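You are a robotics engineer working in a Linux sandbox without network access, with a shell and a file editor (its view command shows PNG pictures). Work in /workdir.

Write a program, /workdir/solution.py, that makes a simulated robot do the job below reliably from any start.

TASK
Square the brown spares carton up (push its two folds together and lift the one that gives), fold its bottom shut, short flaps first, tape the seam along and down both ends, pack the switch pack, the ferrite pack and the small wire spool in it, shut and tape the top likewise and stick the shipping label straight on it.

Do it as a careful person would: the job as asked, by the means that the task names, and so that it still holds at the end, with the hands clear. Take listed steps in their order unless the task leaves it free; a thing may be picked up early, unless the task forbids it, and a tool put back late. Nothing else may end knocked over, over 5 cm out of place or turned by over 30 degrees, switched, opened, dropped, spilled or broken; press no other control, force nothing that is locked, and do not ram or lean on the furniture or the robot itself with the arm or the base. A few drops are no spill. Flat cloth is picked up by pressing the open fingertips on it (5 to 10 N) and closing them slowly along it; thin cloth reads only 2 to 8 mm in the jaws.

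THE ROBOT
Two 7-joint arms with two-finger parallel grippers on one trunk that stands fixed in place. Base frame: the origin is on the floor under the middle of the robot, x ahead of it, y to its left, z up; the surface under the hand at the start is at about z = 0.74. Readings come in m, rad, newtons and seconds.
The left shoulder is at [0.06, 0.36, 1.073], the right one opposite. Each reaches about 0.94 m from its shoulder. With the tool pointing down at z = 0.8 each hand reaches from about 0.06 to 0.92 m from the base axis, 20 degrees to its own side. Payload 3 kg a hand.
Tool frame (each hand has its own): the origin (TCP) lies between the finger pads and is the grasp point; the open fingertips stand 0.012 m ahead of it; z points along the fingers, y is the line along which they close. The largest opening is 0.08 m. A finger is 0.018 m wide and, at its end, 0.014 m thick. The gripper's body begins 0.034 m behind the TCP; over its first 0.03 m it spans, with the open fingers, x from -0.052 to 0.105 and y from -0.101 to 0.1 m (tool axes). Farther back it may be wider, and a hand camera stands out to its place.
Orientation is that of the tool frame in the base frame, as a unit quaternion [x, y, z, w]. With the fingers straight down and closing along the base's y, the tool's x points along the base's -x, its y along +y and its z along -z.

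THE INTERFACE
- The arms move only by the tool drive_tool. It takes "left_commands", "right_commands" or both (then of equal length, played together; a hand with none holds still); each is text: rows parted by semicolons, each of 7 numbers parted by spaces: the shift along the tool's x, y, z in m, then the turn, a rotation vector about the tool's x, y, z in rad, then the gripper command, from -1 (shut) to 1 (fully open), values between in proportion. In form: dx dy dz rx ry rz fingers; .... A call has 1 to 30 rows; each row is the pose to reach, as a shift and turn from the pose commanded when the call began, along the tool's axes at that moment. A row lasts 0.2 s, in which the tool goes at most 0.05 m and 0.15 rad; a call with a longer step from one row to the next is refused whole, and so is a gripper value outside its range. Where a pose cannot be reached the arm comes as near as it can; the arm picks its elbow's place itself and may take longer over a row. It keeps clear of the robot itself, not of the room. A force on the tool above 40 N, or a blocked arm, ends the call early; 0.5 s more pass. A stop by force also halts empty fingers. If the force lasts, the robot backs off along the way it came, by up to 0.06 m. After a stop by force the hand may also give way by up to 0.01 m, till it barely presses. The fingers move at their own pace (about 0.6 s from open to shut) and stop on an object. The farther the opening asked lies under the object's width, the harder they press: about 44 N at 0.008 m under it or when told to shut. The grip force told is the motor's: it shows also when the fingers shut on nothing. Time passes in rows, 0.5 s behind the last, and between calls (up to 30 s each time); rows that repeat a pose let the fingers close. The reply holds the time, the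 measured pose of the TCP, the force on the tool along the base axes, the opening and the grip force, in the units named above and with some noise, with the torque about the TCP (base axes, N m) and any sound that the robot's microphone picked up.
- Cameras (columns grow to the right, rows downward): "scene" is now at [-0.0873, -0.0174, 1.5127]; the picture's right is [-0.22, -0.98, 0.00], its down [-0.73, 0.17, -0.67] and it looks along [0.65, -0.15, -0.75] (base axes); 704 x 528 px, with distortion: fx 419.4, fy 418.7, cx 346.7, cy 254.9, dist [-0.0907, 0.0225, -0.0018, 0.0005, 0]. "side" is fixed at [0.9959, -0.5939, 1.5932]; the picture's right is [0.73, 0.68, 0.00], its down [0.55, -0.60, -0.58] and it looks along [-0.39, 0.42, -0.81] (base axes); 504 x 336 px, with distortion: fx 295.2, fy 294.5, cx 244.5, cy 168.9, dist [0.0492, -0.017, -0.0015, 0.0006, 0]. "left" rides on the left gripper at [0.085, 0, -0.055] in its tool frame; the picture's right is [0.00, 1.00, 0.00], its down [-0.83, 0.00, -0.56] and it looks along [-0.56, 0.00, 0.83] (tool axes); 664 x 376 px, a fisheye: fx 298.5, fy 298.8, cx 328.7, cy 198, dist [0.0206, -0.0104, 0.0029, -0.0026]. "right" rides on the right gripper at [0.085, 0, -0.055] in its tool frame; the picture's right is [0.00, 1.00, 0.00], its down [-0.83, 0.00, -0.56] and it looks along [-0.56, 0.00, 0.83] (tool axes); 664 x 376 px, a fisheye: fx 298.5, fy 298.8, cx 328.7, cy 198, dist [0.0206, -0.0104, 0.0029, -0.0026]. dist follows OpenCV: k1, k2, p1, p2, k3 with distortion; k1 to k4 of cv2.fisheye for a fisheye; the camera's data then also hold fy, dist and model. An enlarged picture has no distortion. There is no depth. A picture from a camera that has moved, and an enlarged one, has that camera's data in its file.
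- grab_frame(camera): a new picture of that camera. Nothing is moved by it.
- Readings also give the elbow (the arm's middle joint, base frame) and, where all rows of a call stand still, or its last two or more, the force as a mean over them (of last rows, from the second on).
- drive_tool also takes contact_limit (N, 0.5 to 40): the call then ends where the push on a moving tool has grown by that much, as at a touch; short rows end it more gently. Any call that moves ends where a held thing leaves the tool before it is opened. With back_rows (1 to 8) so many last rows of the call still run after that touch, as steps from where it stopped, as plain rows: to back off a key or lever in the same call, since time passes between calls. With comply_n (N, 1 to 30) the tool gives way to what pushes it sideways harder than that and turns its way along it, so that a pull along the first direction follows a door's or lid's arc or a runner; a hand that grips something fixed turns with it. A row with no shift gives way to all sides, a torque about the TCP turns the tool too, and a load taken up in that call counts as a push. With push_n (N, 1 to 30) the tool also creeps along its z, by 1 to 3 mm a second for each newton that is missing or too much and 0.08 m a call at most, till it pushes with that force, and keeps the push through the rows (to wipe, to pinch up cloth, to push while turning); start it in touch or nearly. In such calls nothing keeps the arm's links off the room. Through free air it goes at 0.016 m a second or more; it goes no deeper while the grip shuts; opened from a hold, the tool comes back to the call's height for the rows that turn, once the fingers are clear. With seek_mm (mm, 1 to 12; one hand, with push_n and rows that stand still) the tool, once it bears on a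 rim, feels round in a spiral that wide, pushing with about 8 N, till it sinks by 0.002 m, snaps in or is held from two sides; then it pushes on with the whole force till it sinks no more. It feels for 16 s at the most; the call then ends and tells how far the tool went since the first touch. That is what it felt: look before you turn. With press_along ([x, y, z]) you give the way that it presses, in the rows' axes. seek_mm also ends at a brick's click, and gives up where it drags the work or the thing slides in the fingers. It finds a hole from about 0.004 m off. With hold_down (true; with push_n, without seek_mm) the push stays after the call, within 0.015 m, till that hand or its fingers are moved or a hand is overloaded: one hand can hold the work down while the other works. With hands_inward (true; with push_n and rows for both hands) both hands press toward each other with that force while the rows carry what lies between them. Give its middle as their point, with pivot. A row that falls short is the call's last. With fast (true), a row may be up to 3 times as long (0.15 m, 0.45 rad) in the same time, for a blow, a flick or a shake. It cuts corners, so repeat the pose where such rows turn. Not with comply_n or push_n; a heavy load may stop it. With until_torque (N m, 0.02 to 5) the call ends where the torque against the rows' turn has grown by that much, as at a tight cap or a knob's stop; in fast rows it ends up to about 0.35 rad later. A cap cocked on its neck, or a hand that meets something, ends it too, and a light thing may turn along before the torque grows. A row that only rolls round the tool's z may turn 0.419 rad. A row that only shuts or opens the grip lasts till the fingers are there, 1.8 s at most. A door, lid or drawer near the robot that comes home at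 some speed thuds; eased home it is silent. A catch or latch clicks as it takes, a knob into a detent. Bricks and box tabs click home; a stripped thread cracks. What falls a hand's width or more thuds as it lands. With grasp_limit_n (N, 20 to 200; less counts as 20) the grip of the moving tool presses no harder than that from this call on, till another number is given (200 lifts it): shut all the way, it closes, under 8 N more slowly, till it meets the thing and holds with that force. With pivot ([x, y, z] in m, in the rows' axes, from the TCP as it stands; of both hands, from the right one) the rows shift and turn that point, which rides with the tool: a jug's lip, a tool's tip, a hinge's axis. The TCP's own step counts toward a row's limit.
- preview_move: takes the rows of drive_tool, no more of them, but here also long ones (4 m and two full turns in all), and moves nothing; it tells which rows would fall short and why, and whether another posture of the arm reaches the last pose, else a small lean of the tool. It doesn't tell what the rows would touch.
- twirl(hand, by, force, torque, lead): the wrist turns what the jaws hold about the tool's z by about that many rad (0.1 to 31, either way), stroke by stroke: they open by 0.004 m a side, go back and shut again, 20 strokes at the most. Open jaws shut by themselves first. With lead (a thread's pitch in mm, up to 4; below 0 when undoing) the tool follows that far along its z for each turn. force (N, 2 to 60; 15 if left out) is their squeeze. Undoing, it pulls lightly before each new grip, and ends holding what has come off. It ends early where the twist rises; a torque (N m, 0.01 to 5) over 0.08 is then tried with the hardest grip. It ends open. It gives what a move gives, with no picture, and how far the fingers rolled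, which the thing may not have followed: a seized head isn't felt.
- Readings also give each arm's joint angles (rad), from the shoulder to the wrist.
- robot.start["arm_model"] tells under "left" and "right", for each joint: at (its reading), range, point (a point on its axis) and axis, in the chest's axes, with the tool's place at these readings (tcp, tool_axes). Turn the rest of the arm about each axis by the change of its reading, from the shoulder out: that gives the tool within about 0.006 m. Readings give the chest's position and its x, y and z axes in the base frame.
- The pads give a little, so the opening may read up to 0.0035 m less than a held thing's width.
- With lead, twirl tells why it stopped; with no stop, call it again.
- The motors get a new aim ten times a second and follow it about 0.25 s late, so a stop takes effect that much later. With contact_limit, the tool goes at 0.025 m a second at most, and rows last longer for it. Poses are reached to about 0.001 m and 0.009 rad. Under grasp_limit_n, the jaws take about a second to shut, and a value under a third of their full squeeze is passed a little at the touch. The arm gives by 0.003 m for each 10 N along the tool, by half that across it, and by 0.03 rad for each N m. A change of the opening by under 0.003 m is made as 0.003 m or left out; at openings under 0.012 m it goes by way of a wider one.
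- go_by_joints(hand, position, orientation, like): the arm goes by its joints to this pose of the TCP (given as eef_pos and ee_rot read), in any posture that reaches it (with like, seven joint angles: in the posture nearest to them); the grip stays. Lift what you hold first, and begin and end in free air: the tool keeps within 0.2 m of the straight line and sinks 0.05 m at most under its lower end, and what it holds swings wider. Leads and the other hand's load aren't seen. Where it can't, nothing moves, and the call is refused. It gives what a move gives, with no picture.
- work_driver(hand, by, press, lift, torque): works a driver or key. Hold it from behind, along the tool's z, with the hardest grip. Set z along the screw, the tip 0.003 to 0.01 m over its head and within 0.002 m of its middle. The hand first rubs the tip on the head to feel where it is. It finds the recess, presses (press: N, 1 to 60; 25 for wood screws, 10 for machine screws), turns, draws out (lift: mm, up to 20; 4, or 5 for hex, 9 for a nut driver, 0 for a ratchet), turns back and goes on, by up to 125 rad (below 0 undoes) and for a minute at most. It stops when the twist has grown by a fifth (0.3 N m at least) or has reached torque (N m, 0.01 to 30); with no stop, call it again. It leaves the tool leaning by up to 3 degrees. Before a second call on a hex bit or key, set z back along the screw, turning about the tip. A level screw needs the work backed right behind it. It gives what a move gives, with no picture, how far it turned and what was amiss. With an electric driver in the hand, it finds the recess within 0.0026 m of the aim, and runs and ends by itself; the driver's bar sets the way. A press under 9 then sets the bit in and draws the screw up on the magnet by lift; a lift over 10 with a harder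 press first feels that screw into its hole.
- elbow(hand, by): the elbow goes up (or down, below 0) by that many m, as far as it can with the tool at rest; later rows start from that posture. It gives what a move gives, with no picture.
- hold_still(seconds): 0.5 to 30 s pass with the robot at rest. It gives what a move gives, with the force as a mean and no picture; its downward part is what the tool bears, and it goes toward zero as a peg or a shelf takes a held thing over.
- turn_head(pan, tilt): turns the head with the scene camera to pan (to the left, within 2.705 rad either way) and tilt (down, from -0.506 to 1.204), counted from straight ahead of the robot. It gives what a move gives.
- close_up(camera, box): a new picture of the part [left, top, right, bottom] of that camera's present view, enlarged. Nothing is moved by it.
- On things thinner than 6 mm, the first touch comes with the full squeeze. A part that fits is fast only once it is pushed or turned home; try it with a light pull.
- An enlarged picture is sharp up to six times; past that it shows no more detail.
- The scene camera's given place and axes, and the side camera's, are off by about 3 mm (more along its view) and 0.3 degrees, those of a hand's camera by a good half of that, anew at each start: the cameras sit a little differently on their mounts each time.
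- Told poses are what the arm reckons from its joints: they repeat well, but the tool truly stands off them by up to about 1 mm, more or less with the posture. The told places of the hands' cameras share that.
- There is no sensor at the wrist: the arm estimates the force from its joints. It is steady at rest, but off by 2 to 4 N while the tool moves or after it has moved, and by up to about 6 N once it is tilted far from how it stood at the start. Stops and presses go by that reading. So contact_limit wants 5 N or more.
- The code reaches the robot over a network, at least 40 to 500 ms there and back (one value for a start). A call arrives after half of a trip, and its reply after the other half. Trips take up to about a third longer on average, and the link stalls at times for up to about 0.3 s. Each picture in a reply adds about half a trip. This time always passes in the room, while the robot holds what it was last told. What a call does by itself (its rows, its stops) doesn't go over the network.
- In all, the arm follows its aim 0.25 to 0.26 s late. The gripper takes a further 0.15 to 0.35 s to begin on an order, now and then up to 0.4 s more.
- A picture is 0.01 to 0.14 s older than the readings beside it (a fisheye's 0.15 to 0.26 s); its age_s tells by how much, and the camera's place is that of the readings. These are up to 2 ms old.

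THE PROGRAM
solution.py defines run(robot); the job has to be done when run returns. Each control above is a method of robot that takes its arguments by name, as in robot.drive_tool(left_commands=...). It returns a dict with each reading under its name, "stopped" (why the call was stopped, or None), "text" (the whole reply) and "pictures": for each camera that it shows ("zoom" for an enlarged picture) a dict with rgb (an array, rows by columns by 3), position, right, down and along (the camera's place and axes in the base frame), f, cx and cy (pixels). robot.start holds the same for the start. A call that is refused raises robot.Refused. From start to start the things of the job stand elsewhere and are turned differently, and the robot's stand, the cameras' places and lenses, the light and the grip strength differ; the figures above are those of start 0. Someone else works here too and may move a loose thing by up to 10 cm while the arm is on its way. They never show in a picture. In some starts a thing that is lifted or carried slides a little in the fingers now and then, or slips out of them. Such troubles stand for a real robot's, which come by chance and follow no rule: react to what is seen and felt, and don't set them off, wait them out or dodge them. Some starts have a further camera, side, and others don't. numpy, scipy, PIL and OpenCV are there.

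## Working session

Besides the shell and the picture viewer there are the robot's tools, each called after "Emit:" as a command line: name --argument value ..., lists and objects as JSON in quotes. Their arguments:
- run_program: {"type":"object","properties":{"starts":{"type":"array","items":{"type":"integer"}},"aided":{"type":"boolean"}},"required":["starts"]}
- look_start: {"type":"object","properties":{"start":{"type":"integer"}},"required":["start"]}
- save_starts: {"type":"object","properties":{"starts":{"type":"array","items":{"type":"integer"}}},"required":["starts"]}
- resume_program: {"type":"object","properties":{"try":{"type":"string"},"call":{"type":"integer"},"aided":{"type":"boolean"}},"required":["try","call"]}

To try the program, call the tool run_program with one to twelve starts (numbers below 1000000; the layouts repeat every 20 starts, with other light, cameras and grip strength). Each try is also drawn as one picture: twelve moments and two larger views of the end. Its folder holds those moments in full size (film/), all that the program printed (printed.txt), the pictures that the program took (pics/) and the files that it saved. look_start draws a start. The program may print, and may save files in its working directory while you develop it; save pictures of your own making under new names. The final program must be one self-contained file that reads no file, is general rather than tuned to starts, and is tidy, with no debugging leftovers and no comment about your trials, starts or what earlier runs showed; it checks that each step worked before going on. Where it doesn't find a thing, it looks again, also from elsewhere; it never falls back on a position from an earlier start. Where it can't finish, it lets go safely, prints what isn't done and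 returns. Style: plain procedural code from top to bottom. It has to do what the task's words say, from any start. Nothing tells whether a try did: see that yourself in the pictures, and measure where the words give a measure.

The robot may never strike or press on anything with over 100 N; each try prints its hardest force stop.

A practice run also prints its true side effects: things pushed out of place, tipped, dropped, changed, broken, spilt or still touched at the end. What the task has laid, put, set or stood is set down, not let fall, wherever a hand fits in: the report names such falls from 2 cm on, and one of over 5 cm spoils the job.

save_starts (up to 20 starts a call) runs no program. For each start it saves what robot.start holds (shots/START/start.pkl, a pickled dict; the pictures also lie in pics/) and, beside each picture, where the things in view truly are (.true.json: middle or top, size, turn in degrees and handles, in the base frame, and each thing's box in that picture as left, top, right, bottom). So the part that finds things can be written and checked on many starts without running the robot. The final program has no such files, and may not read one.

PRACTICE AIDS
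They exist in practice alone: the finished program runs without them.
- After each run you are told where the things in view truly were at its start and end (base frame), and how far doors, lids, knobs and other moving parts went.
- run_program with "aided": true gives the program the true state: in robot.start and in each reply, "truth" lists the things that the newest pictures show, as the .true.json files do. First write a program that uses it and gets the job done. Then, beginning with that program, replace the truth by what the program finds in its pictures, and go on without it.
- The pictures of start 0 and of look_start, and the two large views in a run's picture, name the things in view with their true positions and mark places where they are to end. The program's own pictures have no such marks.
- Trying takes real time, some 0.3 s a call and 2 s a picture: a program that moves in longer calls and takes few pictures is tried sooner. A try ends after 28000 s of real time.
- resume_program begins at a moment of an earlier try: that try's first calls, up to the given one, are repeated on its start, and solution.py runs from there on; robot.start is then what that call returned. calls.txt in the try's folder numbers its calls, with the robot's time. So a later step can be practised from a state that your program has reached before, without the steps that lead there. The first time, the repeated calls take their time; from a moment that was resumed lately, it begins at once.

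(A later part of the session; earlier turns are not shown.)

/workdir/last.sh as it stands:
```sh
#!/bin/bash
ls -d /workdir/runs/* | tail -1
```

Emit:
resume_program --try "059_start21" --call 23 --aided true

```text
start 21: the program ran to its end; ended at 94 s after 34 calls; force stops 0; side effects: none; picture: runs/060_start21/film.png
truly, at the start (base frame, m): brown spares carton middle [0.511, -0.291, 0.742], turned -93.0 degrees; switch pack middle [0.402, -0.052, 0.757], turned 120.0 degrees; brown spares carton inside top [0.472, -0.289, 0.818], turned -93.0 degrees; ferrite pack middle [0.552, -0.056, 0.756], turned 134.0 degrees; small wire spool middle [0.427, 0.105, 0.756], turned 120.0 degrees; shipping label middle [0.596, 0.088, 0.815], turned -87.0 degrees; brown spares carton front bottom flap middle [0.427, -0.286, 0.742], turned to 0.0 degrees (shut 90.0, open 0.0); brown spares carton back bottom flap middle [0.419, -0.436, 0.751], turned to 0.0 degrees (shut 90.0, open 0.0); brown spares carton back wall middle [0.503, -0.441, 0.751], turned to 178.0 degrees (shut 90.0, open 0.0); brown spares carton left bottom flap middle [0.433, -0.252, 0.748], turned to 0.0 degrees (shut 90.0, open 0.0); brown spares carton left wall middle [0.513, -0.256, 0.748], turned to 2.0 degrees (shut 90.0, open 0.0); brown spares carton right bottom flap middle [0.421, -0.471, 0.744], turned to -0.0 degrees (shut 90.0, open 0.0); brown spares carton front top flap middle [0.595, -0.296, 0.742], turned to 0.0 degrees (shut 90.0, open 0.0); brown spares carton back top flap middle [0.586, -0.445, 0.751], turned to 0.0 degrees (shut 90.0, open 0.0); brown spares carton left top flap middle [0.593, -0.26, 0.748], turned to 0.0 degrees (shut 90.0, open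 0.0); label feeder middle [0.628, 0.09, 0.777], turned -87.0 degrees
truly, at the end (base frame, m): brown spares carton middle [0.515, -0.249, 0.742], turned -93.0 degrees; switch pack middle [0.402, -0.052, 0.757], turned 120.0 degrees; brown spares carton inside top [0.476, -0.247, 0.818], turned -93.0 degrees; ferrite pack middle [0.552, -0.056, 0.756], turned 134.0 degrees; small wire spool middle [0.427, 0.105, 0.756], turned 120.0 degrees; shipping label middle [0.596, 0.088, 0.815], turned -87.0 degrees; brown spares carton left wall middle [0.517, -0.214, 0.748], turned to 2.0 degrees (shut 90.0, open 0.0); brown spares carton right wall middle [0.505, -0.434, 0.744], turned to 2.0 degrees (shut 90.0, open 0.0); red tape gun middle [0.536, -0.622, 0.769], turned 6.0 degrees; brown spares carton left top flap middle [0.597, -0.218, 0.748], turned to 0.0 degrees (shut 90.0, open 0.0); brown spares carton left bottom flap middle [0.437, -0.209, 0.748], turned to 0.0 degrees (shut 90.0, open 0.0); brown spares carton right top flap middle [0.585, -0.438, 0.744], turned to -0.1 degrees (shut 90.0, open 0.0); brown spares carton right bottom flap middle [0.426, -0.429, 0.744], turned to -0.1 degrees (shut 90.0, open 0.0); brown spares carton back wall middle [0.507, -0.398, 0.751], turned to 178.0 degrees (shut 90.0, open 0.0); brown spares carton front top flap middle [0.599, -0.253, 0.742], turned to 0.0 degrees (shut 90.0, open 0.0); brown spares carton front bottom flap middle [0.431, -0.244, 0.742], turned to 0.0 degrees (shut 90.0, open 0.0)
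truly, parts that move: brown spares carton front bottom flap turns from 90 (shut) to 0 (open) degrees: 0 at the start, 0 to 0 on the way, 0 at the end; brown spares carton back bottom flap turns from 90 (shut) to 0 (open) degrees: 0 at the start, 0 to 0.1 on the way, 0.1 at the end; brown spares carton back wall turns from 90 (shut) to 0 (open) degrees: 178 at the start, 167.4 to 178 on the way, 178 at the end; brown spares carton left bottom flap turns from 90 (shut) to 0 (open) degrees: 0 at the start, 0 to 0 on the way, 0 at the end; brown spares carton left wall turns from 90 (shut) to 0 (open) degrees: 2 at the start, 2 to 12.6 on the way, 2 at the end; brown spares carton right bottom flap turns from 90 (shut) to 0 (open) degrees: -0 at the start, -0.1 to -0 on the way, -0.1 at the end; brown spares carton front top flap turns from 90 (shut) to 0 (open) degrees: 0 at the start, 0 to 0 on the way, 0 at the end; brown spares carton back top flap turns from 90 (shut) to 0 (open) degrees: 0 at the start, 0 to 0.1 on the way, 0.1 at the end
```

```bash
cd /workdir; cut -c1-220 $(./last.sh)/log.txt
```

```text
#24 start t=49 L [ 0.5217 -0.1082  0.7557] [ 1.5 -0.6  2.1] w0.0000 R [ 0.5024 -0.5197  0.76  ] [-0.5  0.1  0.2] w0.0000 ([0.515, -0.236, 0.742], -93.0, 0) bb=0 bt=0 bw=178 fb=0 ft=0 lb=0 lt=0 lw=2 rb=-0
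      edges  left [-0.0016  0.1208  0.0046] right [ 0.001  -0.2716  0.0087]
#27 squeezed 0.0082 t=53 L [ 0.5231 -0.1199  0.7548] [ 2.7 11.4  3.6] w0.0000 R [ 0.5029 -0.5079  0.7608] [ -0.7 -10.7  -0.3] w0.0000 ([0.516, -0.239, 0.742], -93.0, 0) bb=0 bt=0 bw=178 fb=0 ft=0 lb=0 lt=0 lw=2 rb=-0
      edges  left [0.0005 0.1092 0.0037] right [ 0.001  -0.2598  0.0094]
#29   lift 6 t=56 L [ 0.5232 -0.1196  0.7548] [ 2.5 11.6  3.1] w0.0000 R [ 0.5034 -0.5074  0.7715] [ -0.3 -10.4  -1.5] w0.0000 ([0.516, -0.239, 0.744], -93.0, 1) bb=0 bt=0 bw=178 fb=0 ft=0 lb=0 lt=0 lw=2 rb=-0
      edges  left [0.0006 0.1095 0.0037] right [ 0.0014 -0.2593  0.0201]
#31   lift 12 t=58 L [ 0.5212 -0.1235  0.7553] [2.3 0.7 0.4] w0.0000 R [ 0.5033 -0.5005  0.7864] [-0.7 -1.  -1.5] w0.0000 ([0.516, -0.245, 0.742], -93.0, 0) bb=0 bt=0 bw=178 fb=0 ft=0 lb=0 lt=0 lw=2 rb=-0
      edges  left [-0.0012  0.1055  0.0042] right [ 0.0009 -0.2523  0.0351]
#35 squeezed 0.0095 t=64 L [ 0.5227 -0.1196  0.7549] [1.2 9.2 2.6] w0.0000 R [ 0.503  -0.5078  0.7622] [ -1.4 -10.3   1.2] w0.0000 ([0.516, -0.239, 0.742], -93.0, 0) bb=0 bt=0 bw=178 fb=0 ft=0 lb=0 lt=0 lw=2 rb=-0
      edges  left [0.0001 0.1095 0.0038] right [ 0.0011 -0.2597  0.0108]
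#37   lift 6 t=66 L [ 0.5215 -0.1242  0.7552] [2.  1.2 1. ] w0.0000 R [ 0.5031 -0.5029  0.7718] [-1.   0.7 -0.6] w0.0000 ([0.516, -0.244, 0.742], -93.0, 0) bb=0 bt=0 bw=178 fb=0 ft=0 lb=0 lt=0 lw=2 rb=-0
      edges  left [-0.0009  0.1048  0.0041] right [ 0.0008 -0.2548  0.0204]
#39   lift 12 t=69 L [ 0.5216 -0.1241  0.7552] [2.  1.1 1. ] w0.0000 R [ 0.5035 -0.5004  0.7877] [-0.5  0.  -0.4] w0.0000 ([0.516, -0.244, 0.742], -93.0, 0) bb=0 bt=0 bw=178 fb=0 ft=0 lb=0 lt=0 lw=2 rb=-0
      edges  left [-0.0008  0.1049  0.0041] right [ 0.0011 -0.2523  0.0363]
#43 squeezed 0.0070 t=75 L [ 0.5228 -0.1195  0.7547] [-0.3 11.2  2.8] w0.0000 R [ 0.5027 -0.5076  0.7601] [ -0.7 -10.4  -0.4] w0.0000 ([0.516, -0.239, 0.742], -93.0, 0) bb=0 bt=0 bw=178 fb=0 ft=0 lb=0 lt=0 lw=2 rb=-0
      edges  left [0.0001 0.1096 0.0036] right [ 0.0008 -0.2596  0.0087]
#45   lift 6 t=77 L [ 0.5214 -0.1239  0.7554] [1.6 0.8 0.6] w0.0000 R [ 0.5034 -0.5028  0.7697] [ 0.7 -0.3 -1.1] w0.0000 ([0.516, -0.244, 0.742], -93.0, 0) bb=0 bt=0 bw=178 fb=0 ft=0 lb=0 lt=0 lw=2 rb=-0
      edges  left [-0.001   0.1051  0.0043] right [ 0.0011 -0.2547  0.0183]
#47   lift 12 t=80 L [ 0.5215 -0.1238  0.7554] [0.9 0.1 0.4] w0.0000 R [ 0.5031 -0.5004  0.7847] [-1.4 -1.  -0.5] w0.0000 ([0.516, -0.244, 0.742], -93.0, 0) bb=0 bt=0 bw=178 fb=0 ft=0 lb=0 lt=0 lw=2 rb=-0
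      edges  left [-0.0009  0.1052  0.0043] right [ 0.0007 -0.2523  0.0333]
#51 squeezed 0.0082 t=86 L [ 0.5243 -0.1199  0.7548] [ 2.2 22.   2.8] w0.0000 R [ 0.503  -0.5072  0.7614] [ -2.  -21.1  -0.4] w0.0000 ([0.518, -0.239, 0.742], -93.0, 0) bb=0 bt=0 bw=178 fb=0 ft=0 lb=0 lt=0 lw=2 rb=-0
      edges  left [0.0017 0.1093 0.0036] right [ 0.0011 -0.2592  0.01  ]
#53   lift 6 t=88 L [ 0.5244 -0.1197  0.7548] [ 2.5 22.3  2.6] w0.0000 R [ 0.5033 -0.5068  0.7725] [ -1.3 -21.9   0.1] w0.0000 ([0.518, -0.239, 0.742], -93.0, 0) bb=0 bt=0 bw=174 fb=0 ft=0 lb=0 lt=0 lw=6 rb=-0
      edges  left [0.0018 0.1095 0.0036] right [ 0.0014 -0.2588  0.021 ]
#55   lift 12 t=91 L [ 0.5244 -0.1195  0.7548] [ 2.3 22.8  2.6] w0.0000 R [ 0.5034 -0.504   0.7883] [ -2.  -19.5   2. ] w0.0000 ([0.518, -0.239, 0.742], -93.0, 0) bb=0 bt=0 bw=167 fb=0 ft=0 lb=0 lt=0 lw=13 rb=-0
      edges  left [0.0018 0.1097 0.0036] right [ 0.0013 -0.256   0.0369]
```

```bash
cd /workdir && cat mk2.sh && wc -l dev/*.py && cat dev/p1_motion.py
```

```text
#!/bin/bash
# mk2.sh exp.py ["python tail"]
cd /workdir; cat dev/p1_motion.py dev/p2_vision.py dev/p3_job.py dev/aided.py dev/dbg.py dev/$1 > solution.py
echo "$2" >> solution.py
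python3 -c "import ast;ast.parse(open('solution.py').read())"
    47 dev/aided.py
    60 dev/caps.py
    71 dev/dbg.py
    34 dev/dry.py
    54 dev/dry2.py
    18 dev/e1.py
    23 dev/e10.py
    20 dev/e11.py
    50 dev/e12.py
    40 dev/e13.py
    36 dev/e14.py
    56 dev/e15.py
    68 dev/e16.py
    19 dev/e17.py
    18 dev/e18.py
     7 dev/e19.py
    25 dev/e2.py
     9 dev/e20.py
    14 dev/e21.py
     9 dev/e22.py
     5 dev/e23.py
     5 dev/e24.py
    11 dev/e25.py
    12 dev/e26.py
    17 dev/e27.py
    16 dev/e28.py
    12 dev/e29.py
    30 dev/e3.py
    16 dev/e30.py
    15 dev/e31.py
    14 dev/e32.py
     5 dev/e33.py
    10 dev/e34.py
     9 dev/e35.py
     3 dev/e36.py
     7 dev/e37.py
     6 dev/e38.py
    20 dev/e4.py
    22 dev/e5.py
    17 dev/e6.py
    24 dev/e7.py
    21 dev/e8.py
    23 dev/e9.py
    29 dev/fitik.py
     9 dev/fitik2.py
    21 dev/kin.py
   200 dev/lib0.py
   347 dev/p1_motion.py
   240 dev/p2_vision.py
   396 dev/p3_job.py
    16 dev/r1.py
     8 dev/sheet.py
   205 dev/steps.py
    26 dev/study1.py
    12 dev/t1.py
    17 dev/t10.py
    11 dev/t11.py
    23 dev/t12.py
    10 dev/t13.py
    13 dev/t14.py
     7 dev/t2.py
    10 dev/t3.py
    13 dev/t4.py
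    15 dev/t5.py
     4 dev/t6.py
    16 dev/t7.py
    22 dev/t8.py
     7 dev/t9.py
    26 dev/util.py
    12 dev/vutil.py
    18 dev/x1.py
  2731 total
"""Sets up, tapes, packs, closes and labels the brown spares carton with two arms."""
import itertools

import cv2
import numpy as np
from scipy.optimize import least_squares
from scipy.spatial.transform import Rotation

X, Y, Z = np.eye(3)
HANDS = ('left', 'right')
SIDE = {'left': 1, 'right': -1}
OTHER = {'left': 'right', 'right': 'left'}
TABLE = 0.74

# The carton, from hinge to hinge; its rim stands high while it rests on its top flaps.
HALF_LENGTH, HALF_WIDTH, FLAP, SKIN = 0.1117, 0.0767, 0.075, 0.00175
HIGH_RIM, LOW_RIM, TALL = 0.167, 0.091, 0.169

state = {}  # the robot, its last reply, and what each hand was last told
room = {}   # where the things of the job were last seen
box = {}    # the carton's foot point, axes (x along the seam) and rim height


# ---------------------------------------------------------------- geometry

def vec(*values):
    return np.array(values, float)


def unit(v):
    return np.asarray(v, float) / np.linalg.norm(v)


def rot(axis, degrees):
    return Rotation.from_rotvec(unit(axis) * np.radians(degrees)).as_matrix()


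def sincos(degrees):
    return np.sin(np.radians(degrees)), np.cos(np.radians(degrees))


def bearing(v):
    return np.degrees(np.arctan2(v[1], v[0]))


def wrap(angle, period=360):
    return (angle + period / 2) % period - period / 2


def tool(fingers, closing):
    z = unit(fingers)
    y = unit(closing - z * (closing @ z))
    return np.stack([np.cross(y, z), y, z], 1)


def lean(camera_side, degrees=0, toward=None):
    """Fingers down with the camera on the given side; the wrist then leans toward a level direction."""
    toward = camera_side if toward is None else toward
    return rot(np.cross(Z, toward), degrees) @ tool(-Z, np.cross(-Z, camera_side))


def turn_between(a, b):
    return cv2.Rodrigues(a.T @ b)[0].ravel()


def mix(a, b, share):
    return a[0] + (b[0] - a[0]) * share, a[1] @ cv2.Rodrigues(turn_between(a[1], b[1]) * share)[0]


def shifted(pose, by):
    return pose[0] + by, pose[1]


def up(pose, by):
    return shifted(pose, by * Z)


def back(pose, by):
    return shifted(pose, -by * pose[1][:, 2])


def on_box(*point):
    return box['foot'] + box['axes'] @ vec(*point)


def placed(pose):
    return on_box(*pose[0]), box['axes'] @ pose[1]


# ---------------------------------------------------------------- moving the hands

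def call(name, **arguments):
    reply = getattr(state['robot'], name)(**arguments)
    if 'left_eef_pos' in reply:
        state['reply'] = reply
    return reply


def reading(hand, name):
    return np.array(state['reply'][hand + '_' + name])


def pose_of(hand):
    return reading(hand, 'eef_pos'), Rotation.from_quat(reading(hand, 'ee_rot')).as_matrix()


def force(hand):
    return reading(hand, 'ft_force')


def aim(hand):
    return state['aim'][hand]


def play(paths, grips=None, **options):
    """Drives the hands through their poses, one row a pose."""
    state['grip'].update(grips or {})
    count = max(len(path) for path in paths.values())
    for first in range(0, count, 30):
        commands, ends = {}, {}
        for hand, path in paths.items():
            rows = (path + path[-1:] * count)[first:min(count, first + 30)]
            origin, axes = aim(hand)
            commands[hand + '_commands'] = ';'.join(
                ' '.join('%.5f' % v for v in [*axes.T @ (p - origin), *turn_between(axes, r), state['grip'][hand]])
                for p, r in rows)
            ends[hand] = rows[-1]
        reply = call('drive_tool', **commands, **options)
        state['aim'].update(ends)
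        state['heard'] += ''.join(line for line in reply['text'].split('\n') if 'heard' in line)
        if reply['stopped'] or 'out of reach' in reply['text'] or 'measured one' in reply['text']:
            state['aim'].update({hand: pose_of(hand) for hand in HANDS})
            if reply['stopped'] and 'contact_limit' in options:
                return reply
            raise RuntimeError('a move ended early (%s)' % (reply['stopped'] or 'out of reach'))
    for hand in paths:
        off = np.linalg.norm(aim(hand)[0] - pose_of(hand)[0])
        if 'push_n' in options or (off > 0.0025 and np.linalg.norm(force(hand)) < 5.5):
            state['aim'][hand] = pose_of(hand)[0], aim(hand)[1]
    return reply


def legs(goals, step, turn):
    """The hands' ways with equally many poses each, and the number of steps that each leg takes."""
    count = max(len(way) for way in goals.values())
    ways = {hand: way + way[-1:] * (count - len(way)) for hand, way in goals.items()}
    steps = [max(max(np.linalg.norm(way[i + 1][0] - way[i][0]) / step,
                     np.linalg.norm(turn_between(way[i][1], way[i + 1][1])) / turn, 1e-6) for way in ways.values())
             for i in range(count - 1)]
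    return ways, np.array(steps)


def go(goals, grips=None, step=0.045, **options):
    """Moves the hands together through their lists of poses, easing in and out."""
    ways, steps = legs({hand: [aim(hand)] + way for hand, way in goals.items()}, step, 0.14 * min(1, step / 0.02) ** 0.5)
    ends = np.r_[0, np.cumsum(steps)]
    pace = [0.5] + [1.0] * max(0, int(np.ceil(ends[-1] - 1.2))) + [0.5, 0.2]
    marks = np.cumsum(pace) / sum(pace) * ends[-1]
    leg = np.clip(np.searchsorted(ends, marks) - 1, 0, len(steps) - 1)
    return play({hand: [mix(way[i], way[i + 1], (mark - ends[i]) / steps[i]) for i, mark in zip(leg, marks)]
                 for hand, way in ways.items()}, grips, **options)


def move(hand, *poses, grip=None, **options):
    return go({hand: list(poses)}, None if grip is None else {hand: grip}, **options)


def set_grips(grips, **options):
    return play({hand: [aim(hand)] * 2 for hand in grips}, grips, **options)


def bear_down(hand, newtons):
    """The hand presses down where it is, and keeps pressing till it is next moved."""
    way = [float(v) for v in aim(hand)[1].T @ -Z]
    play({hand: [aim(hand)] * 8}, push_n=newtons, press_along=way, hold_down=True)


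# ---------------------------------------------------------------- choosing the arms' postures

# Each link's length, offset and twist (modified Denavit-Hartenberg), and its shape as rods with a radius.
LINKS = [(0, 0.333, 0), (0, 0, -1), (0, 0.316, 1), (0.0825, 0, 1), (-0.0825, 0.384, -1), (0, 0, 1), (0.088, 0, 1)]
SENSE = {'left': vec(-1, 1, -1, -1, -1, -1, -1), 'right': vec(1, 1, 1, -1, 1, -1, 1)}
RODS = [(2, (0, 0, -.22), (0, 0, -.07), .06), (3, (0, 0, -.06), (0, 0, .06), .06), (4, (0, 0, -.31), (0, 0, -.21), .06),
        (4, (0, .08, -.2), (0, .08, -.06), .028), (4, (0, .04, 0), (0, .08, 0), .048), (5, (0, 0, -.03), (0, 0, .012), .048),
        (6, (0, 0, -.04), (0, 0, .07), .044), (7, (0, -.08, -.07), (0, .08, -.07), .028),
        (7, (-.036, 0, -.068), (.094, 0, -.07), .018)]
BALLS = np.array([(link, *p, radius) for link, a, b, radius in RODS
                  for p in np.linspace(a, b, 2 + int(np.linalg.norm(np.subtract(a, b)) / 0.04))])


def link_frames(hand, angles):
    """The frames of the seven links and of the tool, for each row of joint angles."""
    angles = angles * SENSE[hand] + vec(0, 0, 0, 0, 0, np.pi, -SIDE[hand] * np.pi / 4)
    frame, frames = np.eye(4), []
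    frame[:3, 3] = 0.06, 0.36 * SIDE[hand], 0.74
    for (length, offset, twist), angle in zip(LINKS, angles.T):
        c, s, level = np.cos(angle), np.sin(angle), 1 - abs(twist)
        link = np.zeros((len(angle), 4, 4))
        link[:, 0, 0], link[:, 0, 1], link[:, 1, 0], link[:, 1, 1] = c, -s, s * level, c * level
        link[:, 2, 0], link[:, 2, 1] = s * twist, c * twist
        link[:, :3, 2], link[:, :, 3] = (0, -twist, level), (length, -offset * twist, offset * level, 1)
        frame = frame @ link
        frames.append(frame)
    flange = np.eye(4)
    flange[:3, :3], flange[2, 3] = rot(Z, -135 * SIDE[hand]), 0.207
    return np.stack(frames + [frame @ flange], 1)


def reach(hand, angles, pose, rounds):
    """Takes each posture to the pose by the least joint motion, as the arm does; also gives the miss."""
    for _ in range(rounds):
        frames = link_frames(hand, angles)
        tcp = frames[:, 7, :3, 3]
        miss = np.c_[pose[0] - tcp, Rotation.from_matrix(pose[1] @ frames[:, 7, :3, :3].transpose(0, 2, 1)).as_rotvec()]
        axes = frames[:, :7, :3, 2] * SENSE[hand][:, None]
        gain = np.concatenate([np.cross(axes, tcp[:, None] - frames[:, :7, :3, 3]), axes], 2)
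        change = (gain @ np.linalg.solve(gain.transpose(0, 2, 1) @ gain + 1e-4 * np.eye(6), miss[..., None]))[..., 0]
        angles = angles + change * np.minimum(1, 0.4 / (abs(change).max(1, keepdims=True) + 1e-9))
    return angles, np.linalg.norm(miss[:, :3], axis=1)


def arm_balls(hand, angles):
    frames = link_frames(hand, angles)[:, BALLS[:, 0].astype(int)]
    return (frames[..., :3, :3] @ BALLS[:, 1:4, None])[..., 0] + frames[..., :3, 3]


def room_gap(points):
    """How far the points lie from the things on the table, the carton and the instruction board."""
    local = (points - box['foot']) @ box['axes']
    carton = np.linalg.norm(np.maximum(abs(local) - vec(0.12, 0.12, box['top']), 0), axis=-1)
    board = (room['back'] - points[..., 0]) * 0.94 + (points[..., 2] - TABLE) * 0.34
    return np.minimum(np.minimum(points[..., 2] - TABLE - 0.05, carton), np.maximum(board, points[..., 2] - TABLE - 0.27))


def lack(value, wanted):
    return (np.maximum(0, wanted - value) / wanted) ** 2


def follow(hand, angles, way):
    """Follows the way from each posture; gives the postures on it and a cost for all that gets tight."""
    limits = state['limits']
    trail, cost = [], np.zeros((5, len(angles)))
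    for pose in way:
        before = angles
        angles, miss = reach(hand, angles, pose, 3)
        margin = np.minimum(angles - limits[:, 0], limits[:, 1] - angles).min(1)
        links = BALLS[:, 0] < 6
        gap = (room_gap(arm_balls(hand, angles)[:, links]) - BALLS[links, 4]).min(1)
        cost = np.maximum(cost, [lack(margin, 0.3), lack(gap, 0.04), lack(0.9 - abs(angles - before).max(1), 0.6),
                                 np.minimum(miss / 0.002, 10) ** 2, 0.3 * lack(angles[:, 5] + 0.5, 0.8)])
        trail.append(angles)
    return np.array(trail), cost.sum(0)


def postures(hand, pose):
    """The arm's different postures that reach the pose."""
    seeds = np.array([(-0.8 * roll, 0.2, roll, 2.2, twist, 0.9, spin)
                      for roll in np.linspace(-1.8, 1.8, 10) for twist in (-1.3, 0, 1.3) for spin in (-2.6, -0.8, 1.0)])
    angles, miss = reach(hand, seeds, pose, 25)
    limits, found = state['limits'], []
    angles[:, 6] = wrap(angles[:, 6] - limits[6].mean(), 2 * np.pi) + limits[6].mean()
    for q in angles[(miss < 0.001) & (np.minimum(angles - limits[:, 0], limits[:, 1] - angles).min(1) > 0.1)]:
        if all(abs(q - other).max() > 0.15 for other in found):
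            found.append(q)
    return np.array(found).reshape(-1, 7)


def dense(goals):
    ways, steps = legs(goals, 0.05, 0.2)
    return {hand: way[:1] + [mix(a, b, share) for a, b, n in zip(way, way[1:], np.ceil(steps).astype(int))
                             for share in np.arange(1, n + 1) / n] for hand, way in ways.items()}


def aloft(pose):
    """The pose raised so that the whole hand clears the carton."""
    low = min((pose[1] @ vec(*p))[2] for p in [(0, 0, .012), (.11, 0, -.055), (-.052, 0, -.05), (0, .1, -.034), (0, -.1, -.034)])
    return up(pose, max(0, TABLE + max(box['top'], 0.1) + 0.02 + state['load'] - low - pose[0][2]))


def parked(hand, axes):
    return vec(0.45, 0.3 * SIDE[hand], 1.17), axes


def crossing(hand, start, goal, paired):
    """The way over the top; hands that go together turn while they are well apart."""
    start, goal = aloft(start), aloft(goal)
    apart = [shifted(pose, max(0, 0.17 - SIDE[hand] * (pose[0] - box['foot'])[1]) * SIDE[hand] * Y) for pose in (start, goal)]
    return [start] + (apart if paired else []) + [goal]


def plan(goals, alone=False):
    """The least cost of following the ways, and for each hand the posture to begin from (None: as it stands)."""
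    work, options = dense(goals), {}
    for hand in HANDS:
        now = reading(hand, 'joint angles')[None]
        if hand not in goals:
            options[hand] = [(0, None, now)]
            continue
        entry, rest = work[hand][0], parked(hand, work[hand][0][1])
        options[hand] = []
        for angles, start in ((now, aim(hand)), (postures(hand, rest), rest)):
            if len(angles):
                lead = dense({hand: [start] + crossing(hand, start, entry, len(goals) > 1) + [entry]})[hand]
                trail, cost = follow(hand, angles, lead + work[hand])
                cost += 0.02 * abs(trail[-1, :, 2]) + (0 if angles is now else 0.1)
                options[hand] += [(cost[i], None if angles is now else angles[i], trail[-len(work[hand]):, i])
                                  for i in np.argsort(cost)[:10]]
    balls = {hand: [arm_balls(hand, trail[::2]) for _, _, trail in options[hand]] for hand in HANDS}
    best = (np.inf, {})
    for (left, a), (right, b) in itertools.product(*(zip(options[hand], balls[hand]) for hand in HANDS)):
        if left[0] + right[0] < best[0]:
            gaps = np.linalg.norm(a[:, :, None] - b[:, None], axis=-1) - BALLS[:, 4] - BALLS[:, 4, None]
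            cost = left[0] + right[0] + (0 if alone else 2 * lack(gaps.min(), 0.05))
            if cost < best[0]:
                best = cost, {'left': left[1], 'right': right[1]}
    return best


def by_joints(hand, pose, like):
    call('go_by_joints', hand=hand, position=[float(v) for v in pose[0]], like=[float(v) for v in like],
         orientation=[float(v) for v in Rotation.from_matrix(pose[1]).as_quat()])
    state['aim'][hand] = pose


def rise(hands):
    """Takes the hands straight up till they clear the carton, and on toward their own sides."""
    go({hand: [aloft(aim(hand)), mix(aloft(aim(hand)), parked(hand, aim(hand)[1]), 0.7)] for hand in hands})


def bring(goals, grips=None):
    """Brings the hands over the top to the first pose of their ways, in postures that suit the whole ways."""
    starts = plan(goals)[1]
    changed = [hand for hand in goals if starts[hand] is not None]
    if changed:
        rise(changed)
    for hand in changed:
        by_joints(hand, parked(hand, goals[hand][0][1]), starts[hand])
    go({hand: crossing(hand, aim(hand), way[0], len(goals) > 1) + way[:1] for hand, way in goals.items()}, grips)


def clear_away(*hands):
    """Takes free hands up and out to their sides, where they hide and hinder nothing."""
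    for hand in hands:
        aside = vec(0.4, 0.6 * SIDE[hand], 1.15), lean(-X)
        if np.linalg.norm(aim(hand)[0] - aside[0]) > 0.02:
            rise([hand])
            by_joints(hand, aside, [-0.6, -0.45, 0.0, 2.32, 0.0, 1.27, -0.6])
```

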